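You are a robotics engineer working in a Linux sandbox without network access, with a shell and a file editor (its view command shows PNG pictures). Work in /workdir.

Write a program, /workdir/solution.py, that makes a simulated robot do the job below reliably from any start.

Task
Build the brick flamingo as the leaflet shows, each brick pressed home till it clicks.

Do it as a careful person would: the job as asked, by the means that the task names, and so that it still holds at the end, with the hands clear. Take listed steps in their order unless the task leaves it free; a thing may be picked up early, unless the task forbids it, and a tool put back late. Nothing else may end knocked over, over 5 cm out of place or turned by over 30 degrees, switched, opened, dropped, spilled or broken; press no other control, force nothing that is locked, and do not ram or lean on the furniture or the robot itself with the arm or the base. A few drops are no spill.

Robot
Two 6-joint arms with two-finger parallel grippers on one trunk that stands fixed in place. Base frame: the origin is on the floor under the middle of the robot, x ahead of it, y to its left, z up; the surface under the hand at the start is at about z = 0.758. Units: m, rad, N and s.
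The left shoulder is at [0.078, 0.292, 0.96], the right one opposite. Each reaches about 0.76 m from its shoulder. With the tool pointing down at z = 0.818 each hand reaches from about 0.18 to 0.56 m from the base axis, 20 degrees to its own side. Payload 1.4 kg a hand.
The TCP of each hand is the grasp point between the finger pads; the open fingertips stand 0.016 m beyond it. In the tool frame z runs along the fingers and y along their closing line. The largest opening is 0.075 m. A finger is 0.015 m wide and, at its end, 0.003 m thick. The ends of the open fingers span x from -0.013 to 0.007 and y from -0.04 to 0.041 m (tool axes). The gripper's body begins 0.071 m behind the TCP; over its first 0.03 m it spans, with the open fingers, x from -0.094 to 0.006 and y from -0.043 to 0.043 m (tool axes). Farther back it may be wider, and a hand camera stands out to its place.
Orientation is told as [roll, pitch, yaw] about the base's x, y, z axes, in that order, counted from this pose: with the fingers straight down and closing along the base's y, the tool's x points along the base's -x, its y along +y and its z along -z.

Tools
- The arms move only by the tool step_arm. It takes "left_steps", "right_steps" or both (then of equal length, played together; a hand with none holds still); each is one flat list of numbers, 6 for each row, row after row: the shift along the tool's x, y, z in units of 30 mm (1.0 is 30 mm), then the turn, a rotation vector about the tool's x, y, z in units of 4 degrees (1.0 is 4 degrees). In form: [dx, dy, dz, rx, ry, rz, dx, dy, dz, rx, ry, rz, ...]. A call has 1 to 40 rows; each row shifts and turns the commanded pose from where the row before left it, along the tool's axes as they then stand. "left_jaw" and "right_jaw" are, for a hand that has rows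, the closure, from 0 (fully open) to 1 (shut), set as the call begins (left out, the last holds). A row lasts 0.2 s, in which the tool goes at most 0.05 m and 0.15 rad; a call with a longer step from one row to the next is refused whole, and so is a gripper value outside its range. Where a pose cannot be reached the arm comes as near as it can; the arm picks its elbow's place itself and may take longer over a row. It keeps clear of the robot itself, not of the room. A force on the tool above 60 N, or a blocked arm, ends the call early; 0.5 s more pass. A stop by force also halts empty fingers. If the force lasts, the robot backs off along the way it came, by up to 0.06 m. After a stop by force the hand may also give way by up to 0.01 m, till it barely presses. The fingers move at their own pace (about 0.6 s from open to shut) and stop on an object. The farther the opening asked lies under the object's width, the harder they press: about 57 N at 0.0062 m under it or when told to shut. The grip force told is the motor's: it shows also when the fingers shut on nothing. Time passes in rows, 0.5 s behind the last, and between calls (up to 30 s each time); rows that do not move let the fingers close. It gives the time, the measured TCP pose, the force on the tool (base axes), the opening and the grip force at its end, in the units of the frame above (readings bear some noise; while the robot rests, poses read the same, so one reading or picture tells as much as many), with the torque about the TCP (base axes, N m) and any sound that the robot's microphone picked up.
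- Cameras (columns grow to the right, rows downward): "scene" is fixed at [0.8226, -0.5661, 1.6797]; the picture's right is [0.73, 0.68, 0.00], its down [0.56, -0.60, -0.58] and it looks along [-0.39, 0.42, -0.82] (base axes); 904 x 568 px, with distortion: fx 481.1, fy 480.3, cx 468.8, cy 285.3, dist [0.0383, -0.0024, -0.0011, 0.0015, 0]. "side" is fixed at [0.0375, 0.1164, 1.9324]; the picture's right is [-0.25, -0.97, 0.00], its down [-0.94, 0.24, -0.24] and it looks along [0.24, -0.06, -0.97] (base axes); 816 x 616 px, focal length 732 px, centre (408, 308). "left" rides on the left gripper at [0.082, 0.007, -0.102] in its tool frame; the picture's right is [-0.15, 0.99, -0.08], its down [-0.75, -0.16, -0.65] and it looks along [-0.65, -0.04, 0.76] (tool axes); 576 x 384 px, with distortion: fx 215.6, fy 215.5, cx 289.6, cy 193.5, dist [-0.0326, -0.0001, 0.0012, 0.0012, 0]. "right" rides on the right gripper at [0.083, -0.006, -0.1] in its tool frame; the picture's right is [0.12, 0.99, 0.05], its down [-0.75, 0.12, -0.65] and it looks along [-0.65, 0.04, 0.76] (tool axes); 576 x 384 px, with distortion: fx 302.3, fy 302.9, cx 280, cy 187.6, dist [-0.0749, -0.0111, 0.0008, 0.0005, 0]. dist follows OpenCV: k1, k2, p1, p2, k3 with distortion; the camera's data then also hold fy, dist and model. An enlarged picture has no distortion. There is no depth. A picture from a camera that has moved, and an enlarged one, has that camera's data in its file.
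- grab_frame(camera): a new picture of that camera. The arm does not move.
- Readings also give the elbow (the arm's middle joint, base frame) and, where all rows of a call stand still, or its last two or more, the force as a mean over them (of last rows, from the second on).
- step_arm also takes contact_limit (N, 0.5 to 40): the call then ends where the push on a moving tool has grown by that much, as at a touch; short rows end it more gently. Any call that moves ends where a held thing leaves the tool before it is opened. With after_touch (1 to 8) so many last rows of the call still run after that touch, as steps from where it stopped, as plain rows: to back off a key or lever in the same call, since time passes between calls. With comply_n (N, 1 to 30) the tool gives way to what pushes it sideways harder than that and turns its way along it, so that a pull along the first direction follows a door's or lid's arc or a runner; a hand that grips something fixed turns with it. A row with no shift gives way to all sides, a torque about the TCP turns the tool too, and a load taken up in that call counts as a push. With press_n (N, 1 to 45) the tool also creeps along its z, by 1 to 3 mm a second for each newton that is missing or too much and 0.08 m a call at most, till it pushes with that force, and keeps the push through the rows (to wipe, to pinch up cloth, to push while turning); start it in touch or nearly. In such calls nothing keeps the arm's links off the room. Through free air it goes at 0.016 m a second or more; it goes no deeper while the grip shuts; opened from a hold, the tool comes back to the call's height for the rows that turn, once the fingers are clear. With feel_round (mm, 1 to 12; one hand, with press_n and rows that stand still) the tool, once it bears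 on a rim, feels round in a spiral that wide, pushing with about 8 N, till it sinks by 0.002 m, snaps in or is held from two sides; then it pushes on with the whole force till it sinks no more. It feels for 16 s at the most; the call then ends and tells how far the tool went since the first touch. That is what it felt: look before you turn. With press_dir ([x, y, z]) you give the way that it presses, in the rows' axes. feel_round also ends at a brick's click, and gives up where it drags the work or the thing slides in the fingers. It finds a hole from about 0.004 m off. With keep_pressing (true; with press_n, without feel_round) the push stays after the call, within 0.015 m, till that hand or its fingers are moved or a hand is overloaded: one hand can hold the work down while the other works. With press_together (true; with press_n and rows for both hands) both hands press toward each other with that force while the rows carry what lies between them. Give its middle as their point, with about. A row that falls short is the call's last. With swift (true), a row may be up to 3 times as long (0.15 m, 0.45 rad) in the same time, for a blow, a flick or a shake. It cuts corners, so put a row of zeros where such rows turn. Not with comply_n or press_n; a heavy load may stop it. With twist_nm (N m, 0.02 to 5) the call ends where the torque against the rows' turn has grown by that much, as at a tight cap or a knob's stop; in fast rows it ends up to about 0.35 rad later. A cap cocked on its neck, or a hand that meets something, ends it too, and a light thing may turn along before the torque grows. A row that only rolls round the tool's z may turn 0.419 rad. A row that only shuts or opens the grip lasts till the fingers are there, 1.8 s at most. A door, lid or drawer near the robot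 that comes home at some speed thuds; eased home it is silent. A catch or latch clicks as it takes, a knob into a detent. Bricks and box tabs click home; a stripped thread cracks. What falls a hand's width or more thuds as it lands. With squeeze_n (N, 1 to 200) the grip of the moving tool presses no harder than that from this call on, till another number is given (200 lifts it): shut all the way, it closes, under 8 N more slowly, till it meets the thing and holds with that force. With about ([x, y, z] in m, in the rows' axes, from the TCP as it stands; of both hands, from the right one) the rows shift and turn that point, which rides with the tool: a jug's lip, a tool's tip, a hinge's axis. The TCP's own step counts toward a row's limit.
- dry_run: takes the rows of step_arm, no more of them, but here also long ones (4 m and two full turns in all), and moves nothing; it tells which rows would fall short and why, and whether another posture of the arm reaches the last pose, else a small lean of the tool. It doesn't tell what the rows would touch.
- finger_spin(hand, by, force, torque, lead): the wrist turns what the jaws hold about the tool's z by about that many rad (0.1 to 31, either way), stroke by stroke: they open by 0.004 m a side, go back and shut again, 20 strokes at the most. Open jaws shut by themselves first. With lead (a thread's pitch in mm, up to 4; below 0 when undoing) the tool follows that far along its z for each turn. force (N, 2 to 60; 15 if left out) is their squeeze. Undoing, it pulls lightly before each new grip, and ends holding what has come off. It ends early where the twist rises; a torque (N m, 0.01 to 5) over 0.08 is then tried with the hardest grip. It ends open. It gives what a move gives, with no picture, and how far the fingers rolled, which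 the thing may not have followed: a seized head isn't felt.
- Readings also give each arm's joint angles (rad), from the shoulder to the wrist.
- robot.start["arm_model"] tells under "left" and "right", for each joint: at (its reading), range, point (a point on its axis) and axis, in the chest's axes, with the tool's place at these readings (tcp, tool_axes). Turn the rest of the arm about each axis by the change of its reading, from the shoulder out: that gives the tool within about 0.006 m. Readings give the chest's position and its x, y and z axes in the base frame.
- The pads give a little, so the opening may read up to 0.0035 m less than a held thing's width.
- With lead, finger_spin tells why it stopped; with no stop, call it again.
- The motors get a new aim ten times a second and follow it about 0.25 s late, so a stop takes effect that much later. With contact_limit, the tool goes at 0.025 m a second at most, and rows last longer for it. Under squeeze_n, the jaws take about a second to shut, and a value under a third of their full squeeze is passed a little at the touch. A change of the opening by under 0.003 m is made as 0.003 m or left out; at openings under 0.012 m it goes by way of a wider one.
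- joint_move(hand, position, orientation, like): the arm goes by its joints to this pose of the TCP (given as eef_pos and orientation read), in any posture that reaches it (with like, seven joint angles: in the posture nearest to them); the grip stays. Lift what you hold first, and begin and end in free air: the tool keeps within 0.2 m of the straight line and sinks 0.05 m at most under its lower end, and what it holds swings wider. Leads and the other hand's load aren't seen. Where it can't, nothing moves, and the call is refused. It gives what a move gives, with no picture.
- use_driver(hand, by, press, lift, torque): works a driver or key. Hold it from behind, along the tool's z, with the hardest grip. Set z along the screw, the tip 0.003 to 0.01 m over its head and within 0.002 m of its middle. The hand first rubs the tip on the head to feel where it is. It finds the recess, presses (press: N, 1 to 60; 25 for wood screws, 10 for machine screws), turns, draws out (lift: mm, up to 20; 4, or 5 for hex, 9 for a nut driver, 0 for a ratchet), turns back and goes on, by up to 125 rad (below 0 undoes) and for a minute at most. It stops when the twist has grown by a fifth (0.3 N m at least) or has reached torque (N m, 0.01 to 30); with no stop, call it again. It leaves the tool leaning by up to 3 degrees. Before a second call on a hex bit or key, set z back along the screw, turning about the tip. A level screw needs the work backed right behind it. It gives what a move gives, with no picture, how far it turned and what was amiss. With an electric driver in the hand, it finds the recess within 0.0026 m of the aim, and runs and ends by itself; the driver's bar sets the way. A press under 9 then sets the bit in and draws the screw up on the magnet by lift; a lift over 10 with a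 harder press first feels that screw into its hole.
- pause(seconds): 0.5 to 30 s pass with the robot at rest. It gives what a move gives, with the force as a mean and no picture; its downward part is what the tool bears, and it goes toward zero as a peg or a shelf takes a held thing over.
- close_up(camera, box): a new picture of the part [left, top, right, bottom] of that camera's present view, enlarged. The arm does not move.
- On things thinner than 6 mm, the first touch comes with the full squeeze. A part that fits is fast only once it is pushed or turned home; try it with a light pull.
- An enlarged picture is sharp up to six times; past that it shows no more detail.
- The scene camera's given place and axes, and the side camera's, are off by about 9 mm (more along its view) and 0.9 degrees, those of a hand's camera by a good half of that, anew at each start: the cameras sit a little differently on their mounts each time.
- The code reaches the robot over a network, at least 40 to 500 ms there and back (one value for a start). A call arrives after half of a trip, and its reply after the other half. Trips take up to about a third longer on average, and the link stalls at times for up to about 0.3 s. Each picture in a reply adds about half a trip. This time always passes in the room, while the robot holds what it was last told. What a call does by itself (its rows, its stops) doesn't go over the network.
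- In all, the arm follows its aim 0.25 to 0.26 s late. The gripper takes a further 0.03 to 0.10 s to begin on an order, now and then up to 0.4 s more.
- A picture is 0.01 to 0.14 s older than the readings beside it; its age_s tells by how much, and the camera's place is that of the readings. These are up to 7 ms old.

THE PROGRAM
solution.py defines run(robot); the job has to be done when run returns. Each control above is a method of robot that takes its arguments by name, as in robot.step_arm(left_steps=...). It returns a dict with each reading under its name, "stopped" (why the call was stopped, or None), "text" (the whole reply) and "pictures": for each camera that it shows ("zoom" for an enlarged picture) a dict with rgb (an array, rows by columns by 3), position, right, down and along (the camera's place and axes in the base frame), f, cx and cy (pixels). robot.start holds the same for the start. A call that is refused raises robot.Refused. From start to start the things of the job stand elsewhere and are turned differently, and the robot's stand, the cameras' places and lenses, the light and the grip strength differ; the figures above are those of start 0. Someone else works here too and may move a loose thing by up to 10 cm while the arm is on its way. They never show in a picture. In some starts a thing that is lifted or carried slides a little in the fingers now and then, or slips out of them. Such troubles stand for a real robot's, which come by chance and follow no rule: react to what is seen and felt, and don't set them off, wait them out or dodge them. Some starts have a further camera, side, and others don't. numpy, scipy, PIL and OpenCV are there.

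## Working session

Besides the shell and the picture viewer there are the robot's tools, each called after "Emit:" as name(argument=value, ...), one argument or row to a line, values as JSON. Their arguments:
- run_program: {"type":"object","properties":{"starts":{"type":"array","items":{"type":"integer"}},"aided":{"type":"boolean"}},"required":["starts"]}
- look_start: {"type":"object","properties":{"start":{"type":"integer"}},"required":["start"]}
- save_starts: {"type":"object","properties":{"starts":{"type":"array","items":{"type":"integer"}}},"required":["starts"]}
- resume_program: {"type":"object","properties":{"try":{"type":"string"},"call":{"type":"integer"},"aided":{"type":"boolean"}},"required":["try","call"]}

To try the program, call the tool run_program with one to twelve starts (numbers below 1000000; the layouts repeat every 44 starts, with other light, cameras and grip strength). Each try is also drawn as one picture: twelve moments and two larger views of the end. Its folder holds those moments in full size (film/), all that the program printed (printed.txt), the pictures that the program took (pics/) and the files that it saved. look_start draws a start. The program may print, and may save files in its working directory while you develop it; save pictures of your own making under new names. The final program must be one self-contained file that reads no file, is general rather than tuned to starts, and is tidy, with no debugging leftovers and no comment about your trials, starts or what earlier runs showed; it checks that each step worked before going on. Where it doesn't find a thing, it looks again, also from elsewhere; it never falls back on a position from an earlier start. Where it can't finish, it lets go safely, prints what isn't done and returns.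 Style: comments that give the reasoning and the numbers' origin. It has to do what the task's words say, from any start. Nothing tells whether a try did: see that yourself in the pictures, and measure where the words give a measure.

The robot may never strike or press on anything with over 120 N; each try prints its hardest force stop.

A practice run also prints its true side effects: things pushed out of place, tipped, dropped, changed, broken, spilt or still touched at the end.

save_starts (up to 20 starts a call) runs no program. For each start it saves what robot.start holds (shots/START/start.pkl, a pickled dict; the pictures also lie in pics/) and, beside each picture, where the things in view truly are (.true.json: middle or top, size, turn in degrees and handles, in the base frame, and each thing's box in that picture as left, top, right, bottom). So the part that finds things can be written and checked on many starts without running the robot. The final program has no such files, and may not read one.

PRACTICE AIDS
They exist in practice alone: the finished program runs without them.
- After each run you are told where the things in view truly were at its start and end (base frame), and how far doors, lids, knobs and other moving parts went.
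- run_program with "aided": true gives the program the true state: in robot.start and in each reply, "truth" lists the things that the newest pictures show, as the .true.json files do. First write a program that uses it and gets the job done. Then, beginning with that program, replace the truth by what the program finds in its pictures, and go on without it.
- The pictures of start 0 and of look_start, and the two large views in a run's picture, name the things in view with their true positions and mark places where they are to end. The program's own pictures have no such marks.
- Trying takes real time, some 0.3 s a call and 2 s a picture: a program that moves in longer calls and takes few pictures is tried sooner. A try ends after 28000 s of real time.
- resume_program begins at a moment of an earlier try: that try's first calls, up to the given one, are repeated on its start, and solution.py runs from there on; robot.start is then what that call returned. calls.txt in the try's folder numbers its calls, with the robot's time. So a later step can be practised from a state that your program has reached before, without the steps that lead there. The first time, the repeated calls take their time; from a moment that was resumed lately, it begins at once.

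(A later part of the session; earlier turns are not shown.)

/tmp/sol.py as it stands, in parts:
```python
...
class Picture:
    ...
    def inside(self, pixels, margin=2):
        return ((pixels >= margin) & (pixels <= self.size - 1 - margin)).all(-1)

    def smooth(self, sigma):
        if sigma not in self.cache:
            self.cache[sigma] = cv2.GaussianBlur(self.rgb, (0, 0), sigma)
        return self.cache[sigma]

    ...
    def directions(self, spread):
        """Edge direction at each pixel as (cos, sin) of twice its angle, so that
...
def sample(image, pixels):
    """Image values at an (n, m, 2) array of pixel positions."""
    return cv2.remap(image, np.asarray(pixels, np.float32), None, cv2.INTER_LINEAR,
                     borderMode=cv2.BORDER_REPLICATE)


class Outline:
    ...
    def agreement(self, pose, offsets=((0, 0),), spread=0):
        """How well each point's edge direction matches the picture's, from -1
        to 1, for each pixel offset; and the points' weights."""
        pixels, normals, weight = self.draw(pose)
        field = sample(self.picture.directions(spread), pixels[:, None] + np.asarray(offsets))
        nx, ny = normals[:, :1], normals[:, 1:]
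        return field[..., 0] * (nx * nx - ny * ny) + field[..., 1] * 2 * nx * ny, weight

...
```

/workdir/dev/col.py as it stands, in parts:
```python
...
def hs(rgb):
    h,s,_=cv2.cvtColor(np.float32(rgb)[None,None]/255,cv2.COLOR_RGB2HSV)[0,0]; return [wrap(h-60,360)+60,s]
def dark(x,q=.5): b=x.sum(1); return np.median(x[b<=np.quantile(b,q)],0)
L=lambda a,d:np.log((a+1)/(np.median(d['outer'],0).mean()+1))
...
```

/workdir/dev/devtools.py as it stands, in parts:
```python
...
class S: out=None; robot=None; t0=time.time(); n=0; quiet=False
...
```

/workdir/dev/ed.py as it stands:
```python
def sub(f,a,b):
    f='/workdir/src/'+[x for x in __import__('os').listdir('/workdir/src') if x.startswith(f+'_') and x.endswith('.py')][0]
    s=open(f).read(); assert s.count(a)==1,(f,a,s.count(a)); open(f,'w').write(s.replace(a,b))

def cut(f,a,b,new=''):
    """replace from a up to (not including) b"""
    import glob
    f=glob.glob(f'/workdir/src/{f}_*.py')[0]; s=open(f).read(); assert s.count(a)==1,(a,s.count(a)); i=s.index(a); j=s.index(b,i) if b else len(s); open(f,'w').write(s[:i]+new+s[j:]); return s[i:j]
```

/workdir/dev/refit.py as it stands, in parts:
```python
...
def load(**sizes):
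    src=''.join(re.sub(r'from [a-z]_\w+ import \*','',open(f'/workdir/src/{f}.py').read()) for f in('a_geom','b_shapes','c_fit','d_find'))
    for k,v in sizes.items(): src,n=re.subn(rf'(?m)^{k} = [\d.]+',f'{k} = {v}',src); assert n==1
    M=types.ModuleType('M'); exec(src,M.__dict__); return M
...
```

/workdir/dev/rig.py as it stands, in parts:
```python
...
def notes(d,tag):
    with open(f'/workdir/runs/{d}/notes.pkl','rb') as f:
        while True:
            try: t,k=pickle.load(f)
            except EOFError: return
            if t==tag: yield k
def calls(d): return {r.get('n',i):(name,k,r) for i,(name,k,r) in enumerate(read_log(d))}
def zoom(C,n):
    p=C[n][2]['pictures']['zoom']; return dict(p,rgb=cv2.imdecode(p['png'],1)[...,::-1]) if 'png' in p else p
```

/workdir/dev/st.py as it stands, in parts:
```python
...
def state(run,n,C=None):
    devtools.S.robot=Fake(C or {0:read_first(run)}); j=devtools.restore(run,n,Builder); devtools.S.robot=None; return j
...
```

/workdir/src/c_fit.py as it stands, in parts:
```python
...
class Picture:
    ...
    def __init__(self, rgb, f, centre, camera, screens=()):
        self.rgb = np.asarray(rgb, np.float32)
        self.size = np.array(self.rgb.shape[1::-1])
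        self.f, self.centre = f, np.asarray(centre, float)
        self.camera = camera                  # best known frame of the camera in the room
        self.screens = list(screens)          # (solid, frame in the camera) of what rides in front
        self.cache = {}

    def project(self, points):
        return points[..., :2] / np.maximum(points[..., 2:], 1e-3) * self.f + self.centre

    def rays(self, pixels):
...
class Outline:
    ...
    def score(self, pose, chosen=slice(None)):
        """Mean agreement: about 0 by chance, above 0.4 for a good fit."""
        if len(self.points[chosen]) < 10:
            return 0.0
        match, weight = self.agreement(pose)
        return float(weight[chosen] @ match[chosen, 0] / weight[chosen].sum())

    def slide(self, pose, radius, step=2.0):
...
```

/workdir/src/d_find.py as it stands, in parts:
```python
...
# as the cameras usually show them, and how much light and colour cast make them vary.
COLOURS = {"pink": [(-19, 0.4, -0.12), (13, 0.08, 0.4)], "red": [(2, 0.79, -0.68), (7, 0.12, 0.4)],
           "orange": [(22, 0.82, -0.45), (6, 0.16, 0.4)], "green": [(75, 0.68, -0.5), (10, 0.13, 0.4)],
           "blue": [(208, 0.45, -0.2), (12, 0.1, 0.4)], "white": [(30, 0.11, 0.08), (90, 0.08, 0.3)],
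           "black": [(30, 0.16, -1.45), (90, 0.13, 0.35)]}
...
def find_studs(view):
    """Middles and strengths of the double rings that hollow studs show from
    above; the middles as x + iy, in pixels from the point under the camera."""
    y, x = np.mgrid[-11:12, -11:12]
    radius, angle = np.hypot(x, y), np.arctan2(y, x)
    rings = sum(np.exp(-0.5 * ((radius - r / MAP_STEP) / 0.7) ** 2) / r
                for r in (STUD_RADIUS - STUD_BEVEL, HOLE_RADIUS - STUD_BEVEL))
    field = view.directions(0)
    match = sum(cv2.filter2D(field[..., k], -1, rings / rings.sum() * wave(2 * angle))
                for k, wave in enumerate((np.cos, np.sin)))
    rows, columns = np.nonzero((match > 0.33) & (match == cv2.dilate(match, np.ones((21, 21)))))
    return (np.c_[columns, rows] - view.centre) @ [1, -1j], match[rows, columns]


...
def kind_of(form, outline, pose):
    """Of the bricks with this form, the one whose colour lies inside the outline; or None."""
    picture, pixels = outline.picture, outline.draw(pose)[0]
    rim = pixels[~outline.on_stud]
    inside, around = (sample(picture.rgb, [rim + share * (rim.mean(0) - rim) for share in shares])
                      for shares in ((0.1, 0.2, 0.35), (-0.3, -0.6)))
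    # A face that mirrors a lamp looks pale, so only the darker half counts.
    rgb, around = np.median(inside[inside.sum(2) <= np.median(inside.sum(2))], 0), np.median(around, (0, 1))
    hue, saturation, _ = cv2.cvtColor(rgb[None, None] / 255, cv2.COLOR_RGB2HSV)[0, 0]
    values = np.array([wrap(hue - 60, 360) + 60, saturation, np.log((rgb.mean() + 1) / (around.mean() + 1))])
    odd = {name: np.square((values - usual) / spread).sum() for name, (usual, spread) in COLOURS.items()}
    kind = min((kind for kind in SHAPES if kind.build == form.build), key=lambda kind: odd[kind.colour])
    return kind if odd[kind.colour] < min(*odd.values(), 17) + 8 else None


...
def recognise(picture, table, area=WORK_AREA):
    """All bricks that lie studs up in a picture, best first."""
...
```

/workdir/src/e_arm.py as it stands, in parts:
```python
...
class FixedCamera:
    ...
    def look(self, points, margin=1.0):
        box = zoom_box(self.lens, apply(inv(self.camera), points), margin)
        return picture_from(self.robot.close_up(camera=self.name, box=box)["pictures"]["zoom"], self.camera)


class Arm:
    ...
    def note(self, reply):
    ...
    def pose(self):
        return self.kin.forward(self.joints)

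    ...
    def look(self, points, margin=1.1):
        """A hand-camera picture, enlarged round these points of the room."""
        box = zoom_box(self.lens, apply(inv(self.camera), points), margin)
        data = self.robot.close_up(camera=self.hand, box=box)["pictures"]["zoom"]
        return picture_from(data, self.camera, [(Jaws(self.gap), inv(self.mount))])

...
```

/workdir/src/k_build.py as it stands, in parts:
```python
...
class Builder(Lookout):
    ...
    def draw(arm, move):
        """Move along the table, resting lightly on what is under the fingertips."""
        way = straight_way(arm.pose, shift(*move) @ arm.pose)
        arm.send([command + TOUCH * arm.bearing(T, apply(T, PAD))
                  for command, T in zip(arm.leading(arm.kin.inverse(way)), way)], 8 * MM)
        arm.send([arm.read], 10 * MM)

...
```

```bash
cd /workdir && python3 - <<'E'
import sys; sys.path.insert(0,'dev')
from ed import *
cut('d','COLOURS = {','FORMS =','''COLOURS = {"pink": [(-22, 0.42, 0), (13, 0.08, 0.35)], "red": [(1, 0.81, -0.61), (8, 0.12, 0.35)],
           "orange": [(22, 0.85, -0.33), (6, 0.15, 0.35)], "green": [(75, 0.72, -0.43), (10, 0.13, 0.35)],
           "blue": [(208, 0.45, -0.2), (12, 0.1, 0.35)], "white": [(30, 0.1, 0.22), (110, 0.09, 0.3)],
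           "black": [(30, 0.12, -1.42), (110, 0.11, 0.3)]}
''')
sub('d','''    # A face that mirrors a lamp looks pale, so only the darker half counts.
    rgb, around = np.median(inside[inside.sum(2) <= np.median(inside.sum(2))], 0), np.median(around, (0, 1))
''','''    # A face that mirrors a lamp looks pale, so only the darker half counts. That may
    # lie in deep shade, which the studs never do.
    faces, studs = inside[inside.sum(2) <= np.median(inside.sum(2))], sample(picture.rgb, [pixels[outline.on_stud]])[0]
    rgb, around = (np.median(faces, 0) + np.median(studs, 0)) / 2, np.median(around, (0, 1))
''')
E
sed -n 10,19p src/d_find.py; cat dev/st.py | head -40; cat > /tmp/col3.py <<'E'
import sys; sys.path.insert(0,'/workdir/dev')
from col import *
for d in D:
    g=(np.median(d['studs'],0)+dark(d['inner']))/2; v=np.array(hs(g)+[L(g.mean(),d)]); form=[s for s in SHAPES if s.name==d['name']][0]
    odd = {name: np.square((v - usual) / spread).sum() for name, (usual, spread) in COLOURS.items()}
    kind = min((kind for kind in SHAPES if kind.build == form.build), key=lambda kind: odd[kind.colour])
    got=kind if odd[kind.colour] < min(*odd.values(), 17) + 8 else None
    if got is not form: print(d['run'],d['n'],form.name,got and got.name,v)
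print(len(D))
C=calls('031_start47')
for n in (551,557):
    im=np.asarray(zoom(C,n)['rgb']); print(im.shape, np.percentile(im.min(2),[50,90,97,99]), np.percentile(im.max(2),[50,90,99]))
ims=[np.asarray(zoom(C,n)['rgb'])[...,::-1] for n in (551,557,292,344)]
cv2.imwrite('/tmp/a.png',np.vstack([np.hstack([cv2.resize(np.uint8(np.clip((i.astype(float)-170)*3,0,255)),(576,384),interpolation=cv2.INTER_AREA) for i in ims[k:k+2]]) for k in (0,2)]))
E
python3 /tmp/col3.py
```

```text
# Hue (degrees), saturation, and logarithm of the brightness against the surroundings:
# as the cameras usually show them, and how much light and colour cast make them vary.
COLOURS = {"pink": [(-22, 0.42, 0), (13, 0.08, 0.35)], "red": [(1, 0.81, -0.61), (8, 0.12, 0.35)],
           "orange": [(22, 0.85, -0.33), (6, 0.15, 0.35)], "green": [(75, 0.72, -0.43), (10, 0.13, 0.35)],
           "blue": [(208, 0.45, -0.2), (12, 0.1, 0.35)], "white": [(30, 0.1, 0.22), (110, 0.09, 0.3)],
           "black": [(30, 0.12, -1.42), (110, 0.11, 0.3)]}
FORMS = list({shape.build: shape for shape in SHAPES[1:]}.values())     # one of each, whatever its colour


"""offline state loader"""
import sys; sys.path.insert(0,'/workdir/dev')
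from cal_data import *
from viz import *
import devtools, k_build
from k_build import *
def state(run,n,C=None):
    devtools.S.robot=Fake(C or {0:read_first(run)}); j=devtools.restore(run,n,Builder); devtools.S.robot=None; return j
def read_first(run):
    with open(f'/workdir/runs/{run}/log.pkl','rb') as f: return pickle.load(f)
def mapview(run,B,extra=None,w=900,crop=None):
    colours=list(notes(run,'chart'))[-1]['colours']
    im=colours[...,::-1].copy(); im[B.clutter>0]=(im[B.clutter>0]*.4+np.array([0,0,150])).astype(np.uint8)
    cv2.drawContours(im,cv2.findContours(B.top,cv2.RETR_EXTERNAL,cv2.CHAIN_APPROX_SIMPLE)[0],-1,(255,255,0),1)
    for s in B.fixed[:1]: cv2.polylines(im,[cv2.convexHull(cells_of(s))],True,(255,0,0),2)
    for sh,T in [(b.shape,b.pose) for b in B.loose]+[(BASE,B.plate)]+(extra or []): cv2.polylines(im,[cv2.convexHull(cells_of(apply(T,sh.corners)))],True,(0,255,0),2)
    im=np.ascontiguousarray(im.transpose(1,0,2)[::-1,::-1]); return cv2.resize(im,(w,w*im.shape[0]//im.shape[1]),interpolation=cv2.INTER_AREA)
devtools.S.quiet=False
030_start1 698 red slope black slope [41.82  0.17 -1.24]
030_start70 93 pink round brick None [-52.62   0.19   0.07]
027_start17 100 orange round brick pink round brick [ 8.06  0.54 -0.22]
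028_start70 93 pink round brick None [-51.46   0.19   0.07]
1742
(384, 576, 3) [168. 189. 253. 255.] [229. 250. 255.]
(384, 576, 3) [179. 221. 255. 255.] [237. 255. 255.]
```

View /tmp/a.png

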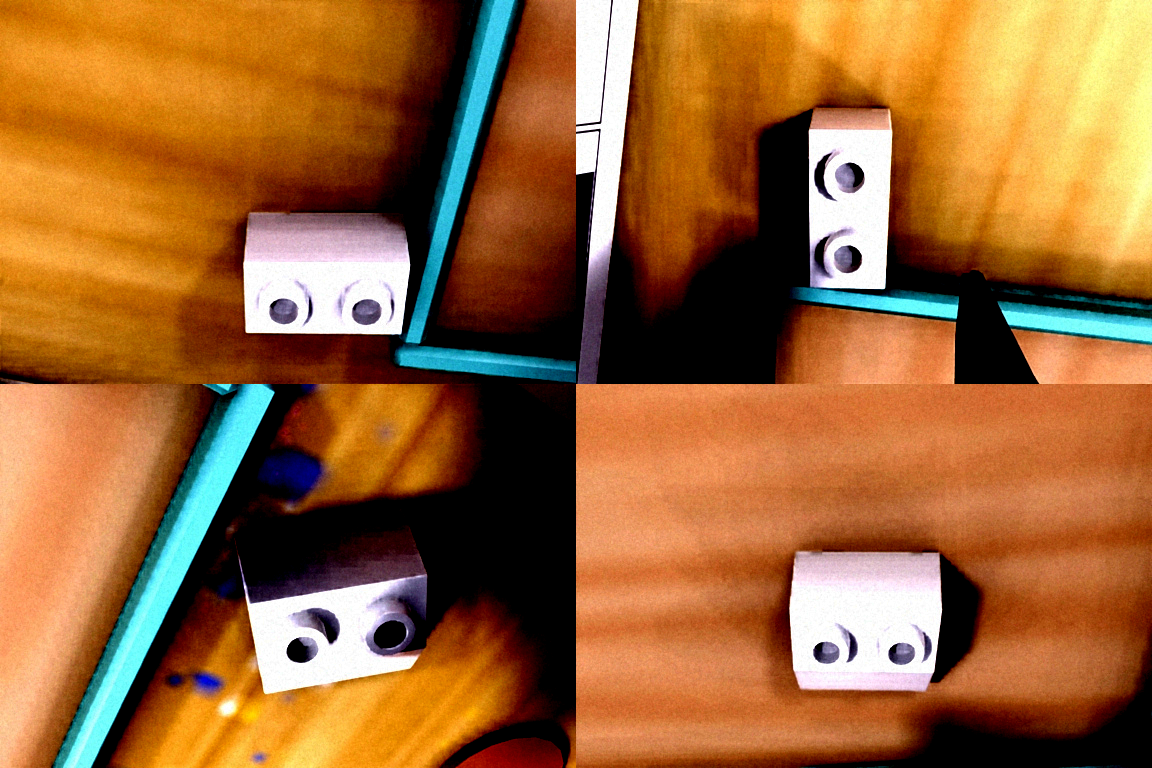

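```bash
cd /workdir && python3 - <<'E'
import sys; sys.path.insert(0,'dev')
from ed import *
sub('c','''        self.cache = {}

''','''        self.cache = {}
        # Where the picture is burnt out no edge can show, so its absence counts for little.
        self.legible = np.float32(np.where(self.smooth(0.8).min(2) > 243, 0.2, 1))

''')
sub('c','''        match, weight = self.agreement(pose)
        return float(''','''        match, weight = self.agreement(pose)
        weight *= sample(self.picture.legible, [self.draw(pose)[0]])[0]
        return float(''')
sub('d','''    field = view.directions(0)
    match = sum(cv2.filter2D(field[..., k], -1, rings / rings.sum() * wave(2 * angle))
                for k, wave in enumerate((np.cos, np.sin)))
''','''    field = view.directions(0)
    match = sum(cv2.filter2D(field[..., k] * view.legible, -1, rings * wave(2 * angle))
                for k, wave in enumerate((np.cos, np.sin))) / cv2.filter2D(view.legible, -1, rings)
''')
E
cat > dev/recog.py <<'E'
"""recog.py RUN N... : what recognise finds in logged hand pictures"""
import sys; sys.path.insert(0,'/workdir/dev')
from st import *
def hand_picture(j,C,n):
    a={a.hand:a for a in j.arms}[C[n][1]['camera']]; m=n-1
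    while C[m][0]=='close_up': m-=1
    a.note(C[m][2]); a.robot.n=n; return a.look(np.zeros((1,3)))
if __name__=='__main__':
    devtools.S.quiet=True
    run=sys.argv[1]; C=calls(run); j=state(run,[k['n'] for k in notes(run,'state')][1],C)
    ns=[int(n) for n in sys.argv[2:] if '-' not in n]+[n for a in sys.argv[2:] if '-' in a for n in range(*map(int,a.split('-'))) if C[n][0]=='close_up' and C[n][1]['camera'] in('left','right')]
    for n in ns:
        r=[(s.shape.name,(s.pose[:3,3]/MM).round().tolist(),round(s.score,2)) for s in recognise(hand_picture(j,C,n),j.bench.table)]
        if r or len(ns)<10: print(n,r)
E
python3 dev/recog.py 031_start47 551 557 292 344; python3 dev/recog.py 031_start96 384 448 594; python3 dev/recog.py 031_start47 558-940 | grep white | cut -c1-200
```

```text
551 [('white 1x2 brick', [568.0, 266.0, 765.0], 0.52)]
557 [('white 1x2 brick', [569.0, 259.0, 760.0], 0.61)]
292 [('white slope', [611.0, 507.0, 765.0], 0.61)]
344 [('white slope', [509.0, 448.0, 764.0], 0.76)]
384 [('white slope', [507.0, 326.0, 757.0], 0.71)]
448 [('white slope', [507.0, 323.0, 756.0], 0.71)]
594 [('white slope', [364.0, 197.0, 752.0], 0.79)]
561 [('white 1x2 brick', [567.0, 263.0, 765.0], 0.6)]
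600 [('white 1x2 brick', [568.0, 258.0, 763.0], 0.7)]
619 [('white slope', [521.0, 79.0, 814.0], 0.51)]
621 [('white 1x2 brick', [568.0, 259.0, 760.0], 0.69)]
723 [('white 1x2 brick', [568.0, 259.0, 760.0], 0.6)]
727 [('white slope', [793.0, 211.0, 778.0], 0.56)]
786 [('white 1x2 brick', [569.0, 265.0, 770.0], 0.64)]
807 [('white 1x2 brick', [568.0, 259.0, 761.0], 0.63)]
892 [('white slope', [579.0, 260.0, 757.0], 0.83)]
894 [('white slope', [578.0, 261.0, 760.0], 0.81)]
```

```bash
cd /workdir && cat src/h_plan.py
```

```text
from g_bench import *


# ----------------------------------------------------------------------------
# Choosing grips, places to put a brick down, paths and viewpoints
# ----------------------------------------------------------------------------

PAD = np.array([-2, 0, 8]) * MM       # middle of the part of a pad that lies on a brick
FINGER_ROOM = 7 * MM                  # the open fingers stand this far off a brick's sides
RAKE_GAP = 40 * MM                    # from this opening on, the gripper's racks are drawn in
STUD_GAP = 13 * MM                    # at this one the fingertips stand on two neighbouring studs
LIFT = 32 * MM                        # clears a neighbouring brick and its studs
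HOVER = 8 * MM                        # a brick this far over its place is just clear of the studs
EASY_REACH = 0.44                     # from an arm's axis; beyond it the hand begins to lean
# Choices are weighed in one measure, in which an extra putting down and picking up costs:
REGRIP = 2.5


class Grips:
    """Ways to hold one kind of brick, as tool frames in the brick's frame."""

    def __init__(self, shape, frames, width=None):
        self.shape, self.frames = shape, np.asarray(frames)
        across = np.abs(self.frames[:, :2, 1])
        square = np.linalg.norm(across, axis=1) if shape.form == "round" else across.max(1)
        self.skew = np.arccos(np.minimum(square, 1)).round(3)          # between the pads and the sides
        # A pad is about 30 mm long at a brick's top.
        self.width = (2 * shape.half[across.argmax(1)] + 30 * MM * np.tan(self.skew)).round(3)
        if width:
            self.width[:] = width
        self.lean = np.arccos(np.clip(-self.frames[:, 2, 2], -1, 1))
        self.pad = apply(self.frames, [PAD])[:, 0]

    def askew(self, twist, cant):
        """The same grips, turned about the upright and tipped toward one finger."""
        return Grips(self.shape, [shift(*pad) @ spin(EZ, twist) @ spin(np.cross(T[:3, 1], EZ), cant) @ shift(*-pad) @ T
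                                  for T, pad in zip(self.frames, self.pad)])


def leaning_hand(lean, tip):
    """The tool leaning toward its camera, with its pads over the origin and
    the lowest corner of its fingers at the height tip."""
    T = spin(EY, -lean) @ FINGERS_DOWN @ shift(*-PAD)
    return shift(z=tip - apply(T, np.array(Finger.OUTLINE[2:5]) * MM)[:, 2].min()) @ T


def all_grips(shape):
    """The hand leans to reach far out or high up, or to keep clear of something."""
    headings = {"round": range(0, 360, 15), "slope": (0, 180), "box": (0, 90, 180, 270)}[shape.form]
    # Any lower, a fingertip would jam between the green plate and the next studs.
    tips = {GREEN_PLATE: (3,), PINK_PLATE: (1.5,)}.get(shape, (5, 8.5, 12))
    hands = [leaning_hand(lean * DEG, tip * MM) for lean in (-38, -30, -20, -10, 0, 10, 20, 30, 38, 45, 51)
             for tip in tips]
    middle = shift(x=-3 * MM * (shape.form == "slope"))
    frames = []
    for heading in headings:
        length, width = shape.half[::-1] if heading % 180 else shape.half
        if 2 * width < WIDEST - 8 * MM:
            frames += [middle @ spin(EZ, heading * DEG) @ shift(x=along * MM) @ hand for hand in hands
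                       for along in (-32, -16, -8, 0, 8, 16, 32) if not along or abs(along * MM) < length - 14 * MM]
    return Grips(shape, frames)


GRIPS = {shape: all_grips(shape) for shape in SHAPES[1:]}
# Where the hand can't get square to a brick, it comes askew and rights the brick as it shuts.
SKEWS = np.array([(0, 0), (0, -15), (0, 15), (-14, 0), (14, 0), (-28, 0), (28, 0)]) * DEG
SKEWED = {shape: [grips.askew(*skew) for skew in SKEWS[:1 if shape.form == "round" else None]]
          for shape, grips in GRIPS.items()}


def like_turns(shape):
    """The turns of a brick that make no difference to gripping it."""
    return spin(EZ, np.arange(0, 360, 15) * DEG) if shape.form == "round" else shape.turns


def at_best_turn(shape, costs):
    """For each of a brick's grips, the least cost among those that differ from it by such a turn."""
    count = len(like_turns(shape))
    return np.tile(np.reshape(costs, (len(costs), count, -1)).min(1), count)


def strain(arm, poses, least):
    """A cost that grows toward the end of the arm's reach, for working at these
    poses and lifting off them."""
    ease = np.minimum(arm.ease(poses), arm.ease(shift(z=LIFT) @ poses) + least / 2)
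    near = least / np.maximum(ease, least / 2)
    return np.where(near < 1.8, 0.03 / least * near + 0.15 * near ** 4, np.inf)


def crowding(arm, grips, poses, cost, relief, bench=None):
    """The cost, raised steeply where the hand comes near something; with a bench,
    also where it comes down on clutter, whose height is only a guess."""
    # Beside a thin plate the fingertips have to go down between the studs.
    margin = 4.5 * MM if grips.shape.height == BRICK_HEIGHT else -2.5 * MM
    for width in np.unique(grips.width):
        chosen = np.isfinite(cost) & (grips.width == width)
        placed = apply(poses[chosen], arm.hull(width - 2 * MM, width + 2 * FINGER_ROOM + 3 * MM))
        lack = np.maximum(margin + read_map(relief, placed) - placed[..., 2], 9 * MM * near_trunk(placed)).max(-1)
        cost[chosen] += np.where(lack < 8 * MM, (lack / (1.7 * MM)) ** 2, np.inf)
        if bench:
            depth = (bench.table + CLUTTER_HEIGHT - placed[..., 2]) * read_map(bench.clutter, placed)
            cost[chosen] += np.clip(depth.max(-1) / (3 * MM), 0, 3)
    return cost


def doubt(bench, poses):
    """A cost for tool poses like those that were tried in vain."""
    return sum(3 * bell((poses - tried)[..., :3, 0], 0.4) * bell((poses - tried)[..., :3, 3], 30 * MM)
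               for tried in bench.tried)


def taking_cost(arm, grips, T, relief, bench):
    """For each grip, the cost of picking a brick up at T, or of putting it down there."""
    poses = shift(z=max(bench.table - T[2, 3], 0)) @ T @ grips.frames
    cost = strain(arm, poses, 0.02) + (grips.lean / (35 * DEG)) ** 2 + doubt(bench, poses)
    cost += np.linalg.norm(grips.pad[:, :2], axis=1) / (60 * MM) + grips.pad[:, 2] / (25 * MM)
    return crowding(arm, grips, poses, cost, relief, bench)


def approach_height(T):
    """A hand that leans toward its camera has to be higher for that to look down on the brick."""
    return 50 * MM + 60 * MM * np.maximum(-T[..., 2, 0], 0)


def picking_cost(arms, brick, relief, bench):
    """The cost of picking a brick up with each skew, arm and grip; it is higher
    where the camera can't see the brick."""
    costs = []
    for grips, arm in itertools.product(SKEWED[brick.shape], arms):
        poses = brick.pose @ grips.frames
        eyes = (poses @ arm.mount)[:, :3, 3] + np.outer(approach_height(poses), EZ)
        costs.append(taking_cost(arm, grips, brick.pose, relief, bench) + 5.5 * np.sqrt(grips.skew / (14 * DEG))
                     + 5 * hidden(relief, eyes, brick.pose[:3, 3]))
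    return np.reshape(costs, (-1, len(arms), len(costs[0])))


def seat_of(step):
    """The middle of the studs that carry this step's brick, on the plate."""
    shape, slot = FLAMINGO[step]
    studs = np.vstack([apply(T, np.insert(part.studs.centres, 2, part.height, 1)) for part, T in FLAMINGO[:step]])
    return studs[(np.abs(apply(inv(slot), studs)) < np.r_[shape.half, MM]).all(1)].mean(0)


def fitting_cost(arm, grips, step, bench, relief):
    """For each of the brick's like turns and each grip, the cost of pressing it
    on: best with an upright hand right over the studs."""
    shape, slot = FLAMINGO[step]
    slots = slot @ shape.turns
    poses = (bench.plate @ slots)[:, None] @ grips.frames
    off = np.linalg.norm((apply(slots, grips.pad) - seat_of(step))[..., :2], axis=-1)
    cost = 4 * strain(arm, poses, 0.08) + (grips.lean / (16 * DEG)) ** 2 + (off / (8 * MM)) ** 2 + doubt(bench, poses)
    cost[:, (grips.lean > 35 * DEG) | (grips.skew > 5 * DEG)] = np.inf
    # Past the brick, the camera has to see the model close under it.
    corners = np.vstack([apply(T, part.corners) for part, T in FLAMINGO[:step]])
    for way, index in np.argwhere(np.isfinite(cost)):
        below = apply(inv(slots[way]), corners)
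        seen = ~shape.body.hides(below - HOVER * EZ, (grips.frames[index] @ arm.mount)[:3, 3])
        cost[way, index] += (min(below[seen, 2].max(initial=-60 * MM), 0) / (25 * MM)) ** 2
    return crowding(arm, grips, poses, cost, relief)


def free_spots(bench, shape, room, most=28):
    """Frames at which a brick could be put down, spread over the table, and a
    cost for each that grows as things stand nearer."""
    places = lattice(np.arange(0.15, 0.62, 0.012), np.arange(-0.6, 0.6, 0.012), [bench.table])
    # Near the middle both arms reach, so those places come first.
    worth = np.minimum(read_map(room, places), shape.reach + 30 * MM) - 0.06 * np.abs(places[:, 1])
    worth -= 0.03 * places[:, 0]
    chosen = []
    for place in places[np.argsort(-worth)]:
        if len(chosen) < most and read_map(room, place) > shape.half.min() + 10 * MM \
                and all(norm(place - other) > 0.035 + 0.15 * abs(place[1]) for other in chosen):
            chosen.append(place)
    yaws = [0] if shape.form == "round" else np.arange(0, 360 / shape.symmetry, 30) * DEG
    spots = np.array([shift(*place) @ spin(EZ, yaw) for place in chosen for yaw in yaws]).reshape(-1, 4, 4)
    gap = read_map(room, apply(spots, shape.sole)).min(-1)
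    return spots[gap > 10 * MM], 15 * MM / gap[gap > 10 * MM]


class Route:
    """The cheapest ways to get a brick onto the model. Where no single grip of
    one arm suits both ends, the brick is put down and taken anew on the way."""

    def __init__(self, bench, arms, brick):
        self.bench, self.arms, self.brick = bench, arms, brick
        self.renew()

    def renew(self):
        self.relief, self.spots = self.bench.relief(without=[self.brick]), None

    def plan_stops(self):
        """For each free spot, the cost of going on from there with one or two grips."""
        bench, grips = self.bench, GRIPS[self.brick.shape]
        self.spots, tight = free_spots(bench, grips.shape, bench.free_room(self.relief))
        handling = np.stack([self.handling(arm, grips, self.relief) for arm in self.arms], 1)
        finish = np.array([self.fitting(arm, grips).min(0) for arm in self.arms])
        for _ in range(2):
            self.onward = REGRIP + tight + (handling + finish).min((1, 2))
            stopping = (handling + self.onward[:, None, None]).min(0, initial=np.inf)
            finish = np.minimum(finish, at_best_turn(grips.shape, stopping))

    def handling(self, arm, grips, relief):
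        costs = [taking_cost(arm, grips, spot, relief, self.bench) for spot in self.spots]
        return np.reshape(costs, (-1, len(grips.frames)))

    def fitting(self, arm, grips):
        return fitting_cost(arm, grips, len(self.bench.built), self.bench, self.relief)

    def stopping(self, arm, grips):
        """For each spot and grip, the cost of putting the brick down there and going on."""
        if self.spots is None:
            self.plan_stops()
        return self.handling(arm, grips, self.relief) + self.onward[:, None]

    def plan(self):
        """Choose the arm and the grip to pick the brick up with; gives the whole way's cost."""
        grips, taking = GRIPS[self.brick.shape], picking_cost(self.arms, self.brick, self.relief, self.bench)
        finish = np.array([self.fitting(arm, grips).min(0) for arm in self.arms])
        if (taking + finish).min() >= taking.min() + finish.min() + REGRIP + 1.5:
            stopping = [self.stopping(arm, grips).min(0, initial=np.inf) for arm in self.arms]
            finish = np.minimum(finish, at_best_turn(grips.shape, stopping))
        skew, which, index = cheapest(taking + finish)
        self.arm, self.square, self.grip = self.arms[which], grips.frames[index], SKEWED[grips.shape][skew].frames[index]
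        return (taking + finish).min()


class Clearing(Route):
    """The ways to move a brick to where it can still be reached later, when the
    table will look like the future relief."""

    def __init__(self, bench, arms, brick, future):
        super().__init__(bench, arms, brick)
        self.future = future

    def fitting(self, arm, grips):
        return np.full((1, len(grips.frames)), np.inf)

    def plan_stops(self):
        grips, relief = GRIPS[self.brick.shape], np.maximum(self.relief, self.future)
        self.spots, tight = free_spots(self.bench, grips.shape, self.bench.free_room(relief))
        self.onward = 2 * tight + np.hstack([self.handling(arm, grips, relief) for arm in self.arms]).min(1)


def walled_in(bench, arms):
    """Clearings for the bricks that will be hard to get at once the model has grown."""
    for brick in list(bench.loose):
        last_use = max(step for step, (shape, _) in enumerate(FLAMINGO) if shape is brick.shape)
        if norm((brick.pose - bench.plate)[:3, 3]) < 0.25 and last_use > len(bench.built):
            now, later = (bench.relief([brick], parts=parts) for parts in (bench.built, FLAMINGO[:last_use]))
            if picking_cost(arms, brick, later, bench).min() > picking_cost(arms, brick, now, bench).min() + REGRIP + 2:
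                yield Clearing(bench, arms, brick, later)


def best_slide(bench, arms, urgency):
    """The shift that brings the plate within easy reach, if one is worth the
    trouble, and clearings for the bricks that lie in its way."""
    moves = lattice(np.arange(-16, 3) * 0.01, np.arange(-15, 16) * 0.01, [0])
    length, way = np.linalg.norm(moves, axis=1), np.linspace(0, moves, 9)[1:]
    far = np.min([np.linalg.norm((bench.plate[:3, 3] + moves - arm.kin.base)[:, :2], axis=1) for arm in arms], axis=0)
    cost = urgency * (np.maximum(far - EASY_REACH, 0) / 0.026) ** 3 + 3 * REGRIP * (length > 0) + 20 * length
    swept = way[:, :, None] + apply(bench.plate, BASE.sole)
    standing = distance_map((bench.clutter > 0) | (bench.relief(bench.loose, parts=[]) > bench.table + MM))
    cost += 600 * length * (read_map(standing, swept) < 4 * MM).any(2).mean(0)
    cost += (read_map(distance_map(bench.top), swept[-1]).max(1) / (8 * MM)) ** 2
    blocking = {}
    for brick in bench.loose:
        beyond = np.abs(apply(inv(bench.plate), apply(brick.pose, brick.shape.corners) - way[:, :, None]))[..., :2] - BASE.half
        gap = beyond.max(3).min(2)
        blocking[brick] = (length > 0) & ((gap.min(0) < 4 * MM) | (gap[-1] < 14 * MM))
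    best = (cost + 1.5 * REGRIP * sum(blocking.values())).argmin()
    trace("   slide plan", far[length == 0][0], moves[best] / MM, far[best], cost[best], sum(b[best] for b in blocking.values())) if far[length == 0][0] > 0.48 else 0  # DEV
    future = bench.relief(bench.loose, parts=FLAMINGO, plate=shift(*moves[best]) @ bench.plate, margin=10 * MM)
    return moves[best], [Clearing(bench, arms, brick, future) for brick in blocking if blocking[brick][best]]


def rakes(shape):
    """Ways to hook one fingertip between a brick's studs. Tipped toward that
    finger, the hand can lean more, and so reach farther, than for a grip."""
    hook = shift(*shape.studs.centres.mean(0), shape.height + MM)
    frames = [hook @ spin(EZ, heading * DEG) @ spin(EX, side * cant * DEG) @ FINGERS_DOWN
              @ shift(0, side * (RAKE_GAP / 2 + 3 * MM), -16 * MM)
              for heading in range(0, 360, 10) for side in (1, -1) for cant in (20, 35, 50, 58, 64, 69)]
    return Grips(shape, frames, RAKE_GAP - 2 * FINGER_ROOM)


def best_rake(bench, arms, brick):
    """The arm, the hook and the shift with which to draw a brick to where it is
    easier to grip; None if that isn't worth the trouble."""
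    relief = bench.relief([brick])

    def trouble(T):
        misses = sum(norm((tried - T)[:3, 3]) < 45 * MM for tried in bench.tried)
        return picking_cost(arms, Brick(brick.shape, T), relief, bench).min() + 3 * misses

    best, hooks = (trouble(brick.pose) - 2 * REGRIP, None), rakes(brick.shape)
    costs = np.array([taking_cost(arm, hooks, brick.pose, relief, bench) for arm in arms])
    which, index = cheapest(costs)
    arm, hook, room = arms[which], hooks.frames[index], bench.free_room(relief)
    for heading in spin(EZ, np.arange(0, 360, 20) * DEG):
        way = np.array([shift(*length * heading[:3, 0]) @ brick.pose for length in np.arange(1, 14) * 0.01])
        along = Grips(brick.shape, inv(brick.pose) @ way @ hook, hooks.width[0])
        cost = np.maximum.accumulate(np.maximum(taking_cost(arm, along, brick.pose, relief, bench), costs.min()))
        cost += np.cumsum(read_map(room, apply(way, brick.shape.sole)).min(1) < 2 * MM)
        for T, so_far in zip(way[3::3], cost[3::3]):
            if so_far < best[0]:
                best = min(best, (so_far + trouble(T), (arm, hook, (T - brick.pose)[:3, 3])), key=lambda option: option[0])
    return best[1]


def plate_grips():
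    """The plate is too wide for the jaws, so the fingertips pinch three rows of its studs."""
    frames = [shift(*stud) @ spin(EZ, heading * DEG) @ leaning_hand(lean * DEG, PLATE_HEIGHT)
              for heading in (0, 90, 180, 270) for lean in (0, 12, 24, 35, 44) for stud in BASE.studs.centres
              if (np.abs(stud) < BASE.half - PITCH)[0 if heading % 180 else 1]]
    return Grips(BASE, frames, 2 * (PITCH + STUD_RADIUS))


def stud_touches(shape, along):
    """Ways to hold the fingertips 3 mm over the pair of studs that far along a brick."""
    frames = [shift(along) @ spin(EZ, heading * DEG) @ shift(aside * MM) @ leaning_hand(lean * DEG, shape.studs.top + 3 * MM)
              for heading in range(0, 360, 180 if len(shape.studs.centres) == 2 else 90)
              for lean in range(-30, 31, 10) for aside in (0, 3, 6)]
    return Grips(shape, frames, STUD_GAP)


def best_path(bench, arm, goal, gap):
    """Joint angles to go through for the tool to get to goal. Paths stay low
    and over the table, so that a brick that slips out neither tumbles nor is lost."""
    points, tight, wide = arm.bulk(gap), bench.relief(), bench.relief(margin=18 * MM)
    ends, limits = (arm.pose, goal), arm.kin.limits.T + arm.offsets + [[0.04], [-0.04]]
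    limits[0, 2] = 20 * DEG - arm.kin.fore_angle

    def bypass(T, height, inward):
        move = -inward * unit((T[:3, 3] - arm.kin.base) * [1, 1, 0]) + max(height - T[2, 3], 0) * EZ
        q = arm.kin.inverse(shift(*move) @ T)
        return np.clip(q, *limits) if move.any() else q

    best = np.inf, None
    for detour in sorted(lattice([0, 0.03, 0.07, 0.12, 0.17, 0.22], *[[0, 0.06, 0.14]] * 2), key=sum):
        if 6 * detour.sum() > best[0]:
            break
        height = min(T[2, 3] for T in ends) + detour[0]
        path = [arm.joints, *(bypass(T, height, inward) for T, inward in zip(ends, detour[1:])), arm.kin.inverse(goal)]
        poses = arm.kin.forward(np.vstack([np.linspace(a, b, int(np.abs(b - a) @ [20, 20, 20, 10, 10, 5]) + 2)[1:]
                                           for a, b in zip(path, path[1:])]))
        cost = 6 * detour.sum() + 30 * np.sum(clearance(tight, poses, points) < 3 * MM)
        cost += np.sum(np.clip(1 - clearance(wide, poses, points) / (18 * MM), 0, 1))
        cost += 30 * np.sum(near_trunk(apply(poses, points)).max(1) ** 2)
        if arm.held:
            cost += 0.1 * np.sum(read_map(bench.top, poses[:, :3, 3]) == 0)
        best = min(best, (cost, path), key=lambda option: option[0])
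    if best[0] > 20: trace("   tight path", best[0])  # DEV
    return [b for a, b in zip(best[1], best[1][1:]) if np.abs(b - a).max() > 1e-6]


# Camera frames (in the tool's axes) round a target: bearing, elevation, distance, twist.
VIEW_PLAN = lattice(np.arange(-60, 61, 30) * DEG, np.array([38, 50, 62, 75, 88, 100]) * DEG,
                    [0.21, 0.27, 0.34, 0.42, 0.5, 0.6], np.array([-60, 0, 60]) * DEG)
VIEWS = np.array([spin(EZ, bearing) @ spin(EY, elevation - np.pi / 2) @ shift(z=distance) @ spin(EZ, twist)
                  @ spin(EY, CLEAR_VIEW) @ FINGERS_DOWN for bearing, elevation, distance, twist in VIEW_PLAN])


def viewpoints(bench, arm, target, distance):
    """Tool poses from which the hand's camera sees the target, best first: from
    about that distance, steeply, and without a long way to go."""
    outward = target - arm.kin.base
    poses = shift(*target) @ spin(EZ, np.arctan2(outward[1], outward[0])) @ VIEWS @ shift(*-arm.mount[:3, 3])
    _, elevation, far, twist = VIEW_PLAN.T
    cost = (np.log(far / distance) / 0.35) ** 2 + ((elevation - 70 * DEG) / (22 * DEG)) ** 2 + np.abs(twist) / 2
    cost += np.abs(arm.kin.inverse(poses) - arm.joints).sum(1) / 4
    points = arm.bulk(WIDEST)
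    usable = (arm.ease(poses) > 0.06) & (clearance(bench.relief(margin=20 * MM), poses, points) > 25 * MM)
    usable &= ~near_trunk(apply(poses, points)).any(1)
    cost += 5 * hidden(bench.relief(), (poses @ arm.mount)[:, :3, 3], target)
    return poses[usable][np.argsort(cost[usable])]


def unlike(arm, poses, count):
    """The first of the poses, and then those whose postures differ the most."""
    postures, chosen = arm.kin.inverse(poses), [0]
    while len(chosen) < min(count, len(poses)):
        chosen.append(np.linalg.norm(postures[:, None] - postures[chosen], axis=2).min(1).argmax())
    return poses[chosen[:len(poses)]]
```

```bash
cd /workdir && python3 - <<'E'
import sys,pickle; sys.path.insert(0,'/workdir/dev')
# keep only the first part of the huge log
src='/workdir/runs/031_start101/log.pkl'
with open(src,'rb') as f: L=[pickle.load(f) for _ in range(830)]
with open(src,'wb') as f:
    for l in L: pickle.dump(l,f)
from rig import *
C=calls('031_start101')
for n in list(range(548,582))+list(range(616,632))+list(range(798,809)):
    name,a,r=C[n]
    if name=='step_arm':
        h='left' if 'left_steps' in a else 'right'; print(n,h,r[h+'_eef_pos'],r[h+'_orientation'],r.get('heard'),(r['stopped'] or '')[:20])
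E
rm -rf runs/031_start101/pics; python3 dev/recog.py 031_start101 556-640 | cut -c1-200; ls runs/031_start101/film; python3 - <<'E'
import cv2,glob,numpy as np
f=sorted(glob.glob('/workdir/runs/031_start101/film/*'))
ims=[cv2.imread(f[i]) for i in (0,3,4,5)]; print(ims[0].shape)
cv2.imwrite('/tmp/a.png',np.vstack([np.hstack([cv2.resize(i,(640,400),interpolation=cv2.INTER_AREA) for i in ims[k:k+2]]) for k in (0,2)]))
E
```

```text
548 right [0.2638, 0.0909, 0.7881] [-0.017, 0.017, 1.602] None 
549 right [0.2634, 0.0908, 0.7894] [-0.017, 0.019, 1.604] None 
550 right [0.2633, 0.0907, 0.7893] [-0.016, 0.019, 1.604] None 
551 right [0.2618, 0.0896, 0.832] [-0.012, 0.028, 1.608] None 
552 right [0.2282, -0.4425, 1.0258] [-0.002, -0.155, -0.7] None 
554 left [0.2465, 0.0875, 0.8355] [-0.023, -0.043, -0.773] None 
556 left [0.2465, 0.0879, 0.8357] [-0.021, -0.042, -0.773] None 
557 left [0.2474, 0.0868, 0.8673] [-0.021, -0.045, -0.773] None 
558 left [0.2367, 0.0838, 0.9148] [-0.018, 0.058, -0.822] None 
560 left [0.1461, 0.0981, 0.9178] [0.029, 0.057, -2.171] None 
562 left [0.2358, 0.0073, 0.9162] [0.026, 0.061, -2.052] None 
564 left [0.2385, 0.184, 0.9195] [0.025, 0.056, -1.578] None 
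566 left [0.3294, 0.0946, 0.9166] [0.033, 0.063, -1.67] None 
568 left [0.1458, 0.0109, 0.9176] [0.026, 0.057, -2.292] None 
570 left [0.2028, 0.2189, 0.908] [-0.401, 0.047, -0.951] None 
572 left [0.3128, 0.0662, 0.9736] [0.012, -0.176, -1.337] None 
574 left [0.3292, 0.178, 0.9164] [0.005, 0.056, -0.901] None 
576 left [0.2289, 0.4413, 1.0263] [-0.005, -0.152, 0.7] None 
616 right [0.393, -0.0331, 0.918] [0.014, -0.091, 1.841] None 
618 right [0.1811, -0.6874, 0.9175] [0.014, -0.087, -0.101] None 
620 right [0.2908, -0.6975, 0.9182] [0.018, -0.091, 0.114] None 
622 right [0.4303, -0.6596, 0.9226] [-0.211, 0.255, 0.737] None 
624 right [0.475, -0.6626, 0.9112] [-0.353, 0.185, 0.782] None 
626 right [0.5243, -0.656, 0.9342] [-0.532, 0.024, 0.892] None 
628 right [0.5277, -0.6584, 0.9299] [-0.494, 0.01, 0.87] thud, thud 
630 right [0.2166, -0.554, 0.9246] [0.01, 0.134, 0.086] None 
798 right [0.4538, -0.6137, 0.9147] [0.199, 0.21, -2.131] None 
800 right [0.4707, -0.6121, 0.916] [0.194, -0.004, -2.084] None 
802 right [0.4765, -0.6068, 0.9198] [0.191, -0.321, -2.098] None 
804 right [0.4556, -0.5951, 0.92] [-0.046, -0.495, -1.9] None stopped in row 13 (r
805 right [0.4703, -0.602, 0.9207] [0.031, -0.461, -1.944] None 
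807 right [0.4575, -0.5834, 0.917] [-0.087, -0.49, -1.873] None stopped in row 9 (ri
808 right [0.4753, -0.5921, 0.9168] [0.019, -0.461, -1.928] None 
565 [('white 1x2 brick', [183.0, 263.0, 764.0], 0.84)]
567 [('pink 2x2 plate', [377.0, 14.0, 762.0], 0.82)]
571 [('white 1x2 brick', [179.0, 264.0, 765.0], 0.83)]
573 [('pink 2x2 plate', [379.0, 13.0, 763.0], 0.88)]
594 [('pink 2x2 plate', [379.0, 13.0, 764.0], 0.91)]
613 [('pink 2x3 brick', [573.0, -371.0, 758.0], 0.83)]
615 [('pink 2x3 brick', [570.0, -371.0, 760.0], 0.84)]
617 [('pink 2x2 plate', [376.0, 14.0, 763.0], 0.98), ('green 2x2 plate', [389.0, 73.0, 771.0], 0.98)]
00_0s.png
01_121s.png
02_310s.png
03_739s.png
04_1139s.png
05_1736s.png
06_2372s.png
07_3072s.png
08_3779s.png
09_4640s.png
10_5700s.png
11_6696s.png
(400, 640, 3)
```

```bash
cd /workdir && python3 - <<'E'
import sys,pickle; sys.path.insert(0,'/workdir/dev')
from rig import *
C=calls('031_start101')
ns=[547,559,561,563,569,619,621,623,625,627,629,631]
ims=[]
for n in ns:
    im=np.ascontiguousarray(cv2.resize(np.asarray(zoom(C,n)['rgb'])[...,::-1],(384,256),interpolation=cv2.INTER_AREA)); cv2.putText(im,str(n),(5,18),0,.55,(0,255,255),1,cv2.LINE_AA); ims.append(im)
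cv2.imwrite('/tmp/b.png',np.vstack([np.hstack(ims[k:k+4]) for k in (0,4,8)]))
E
```

```text
(no output)
```

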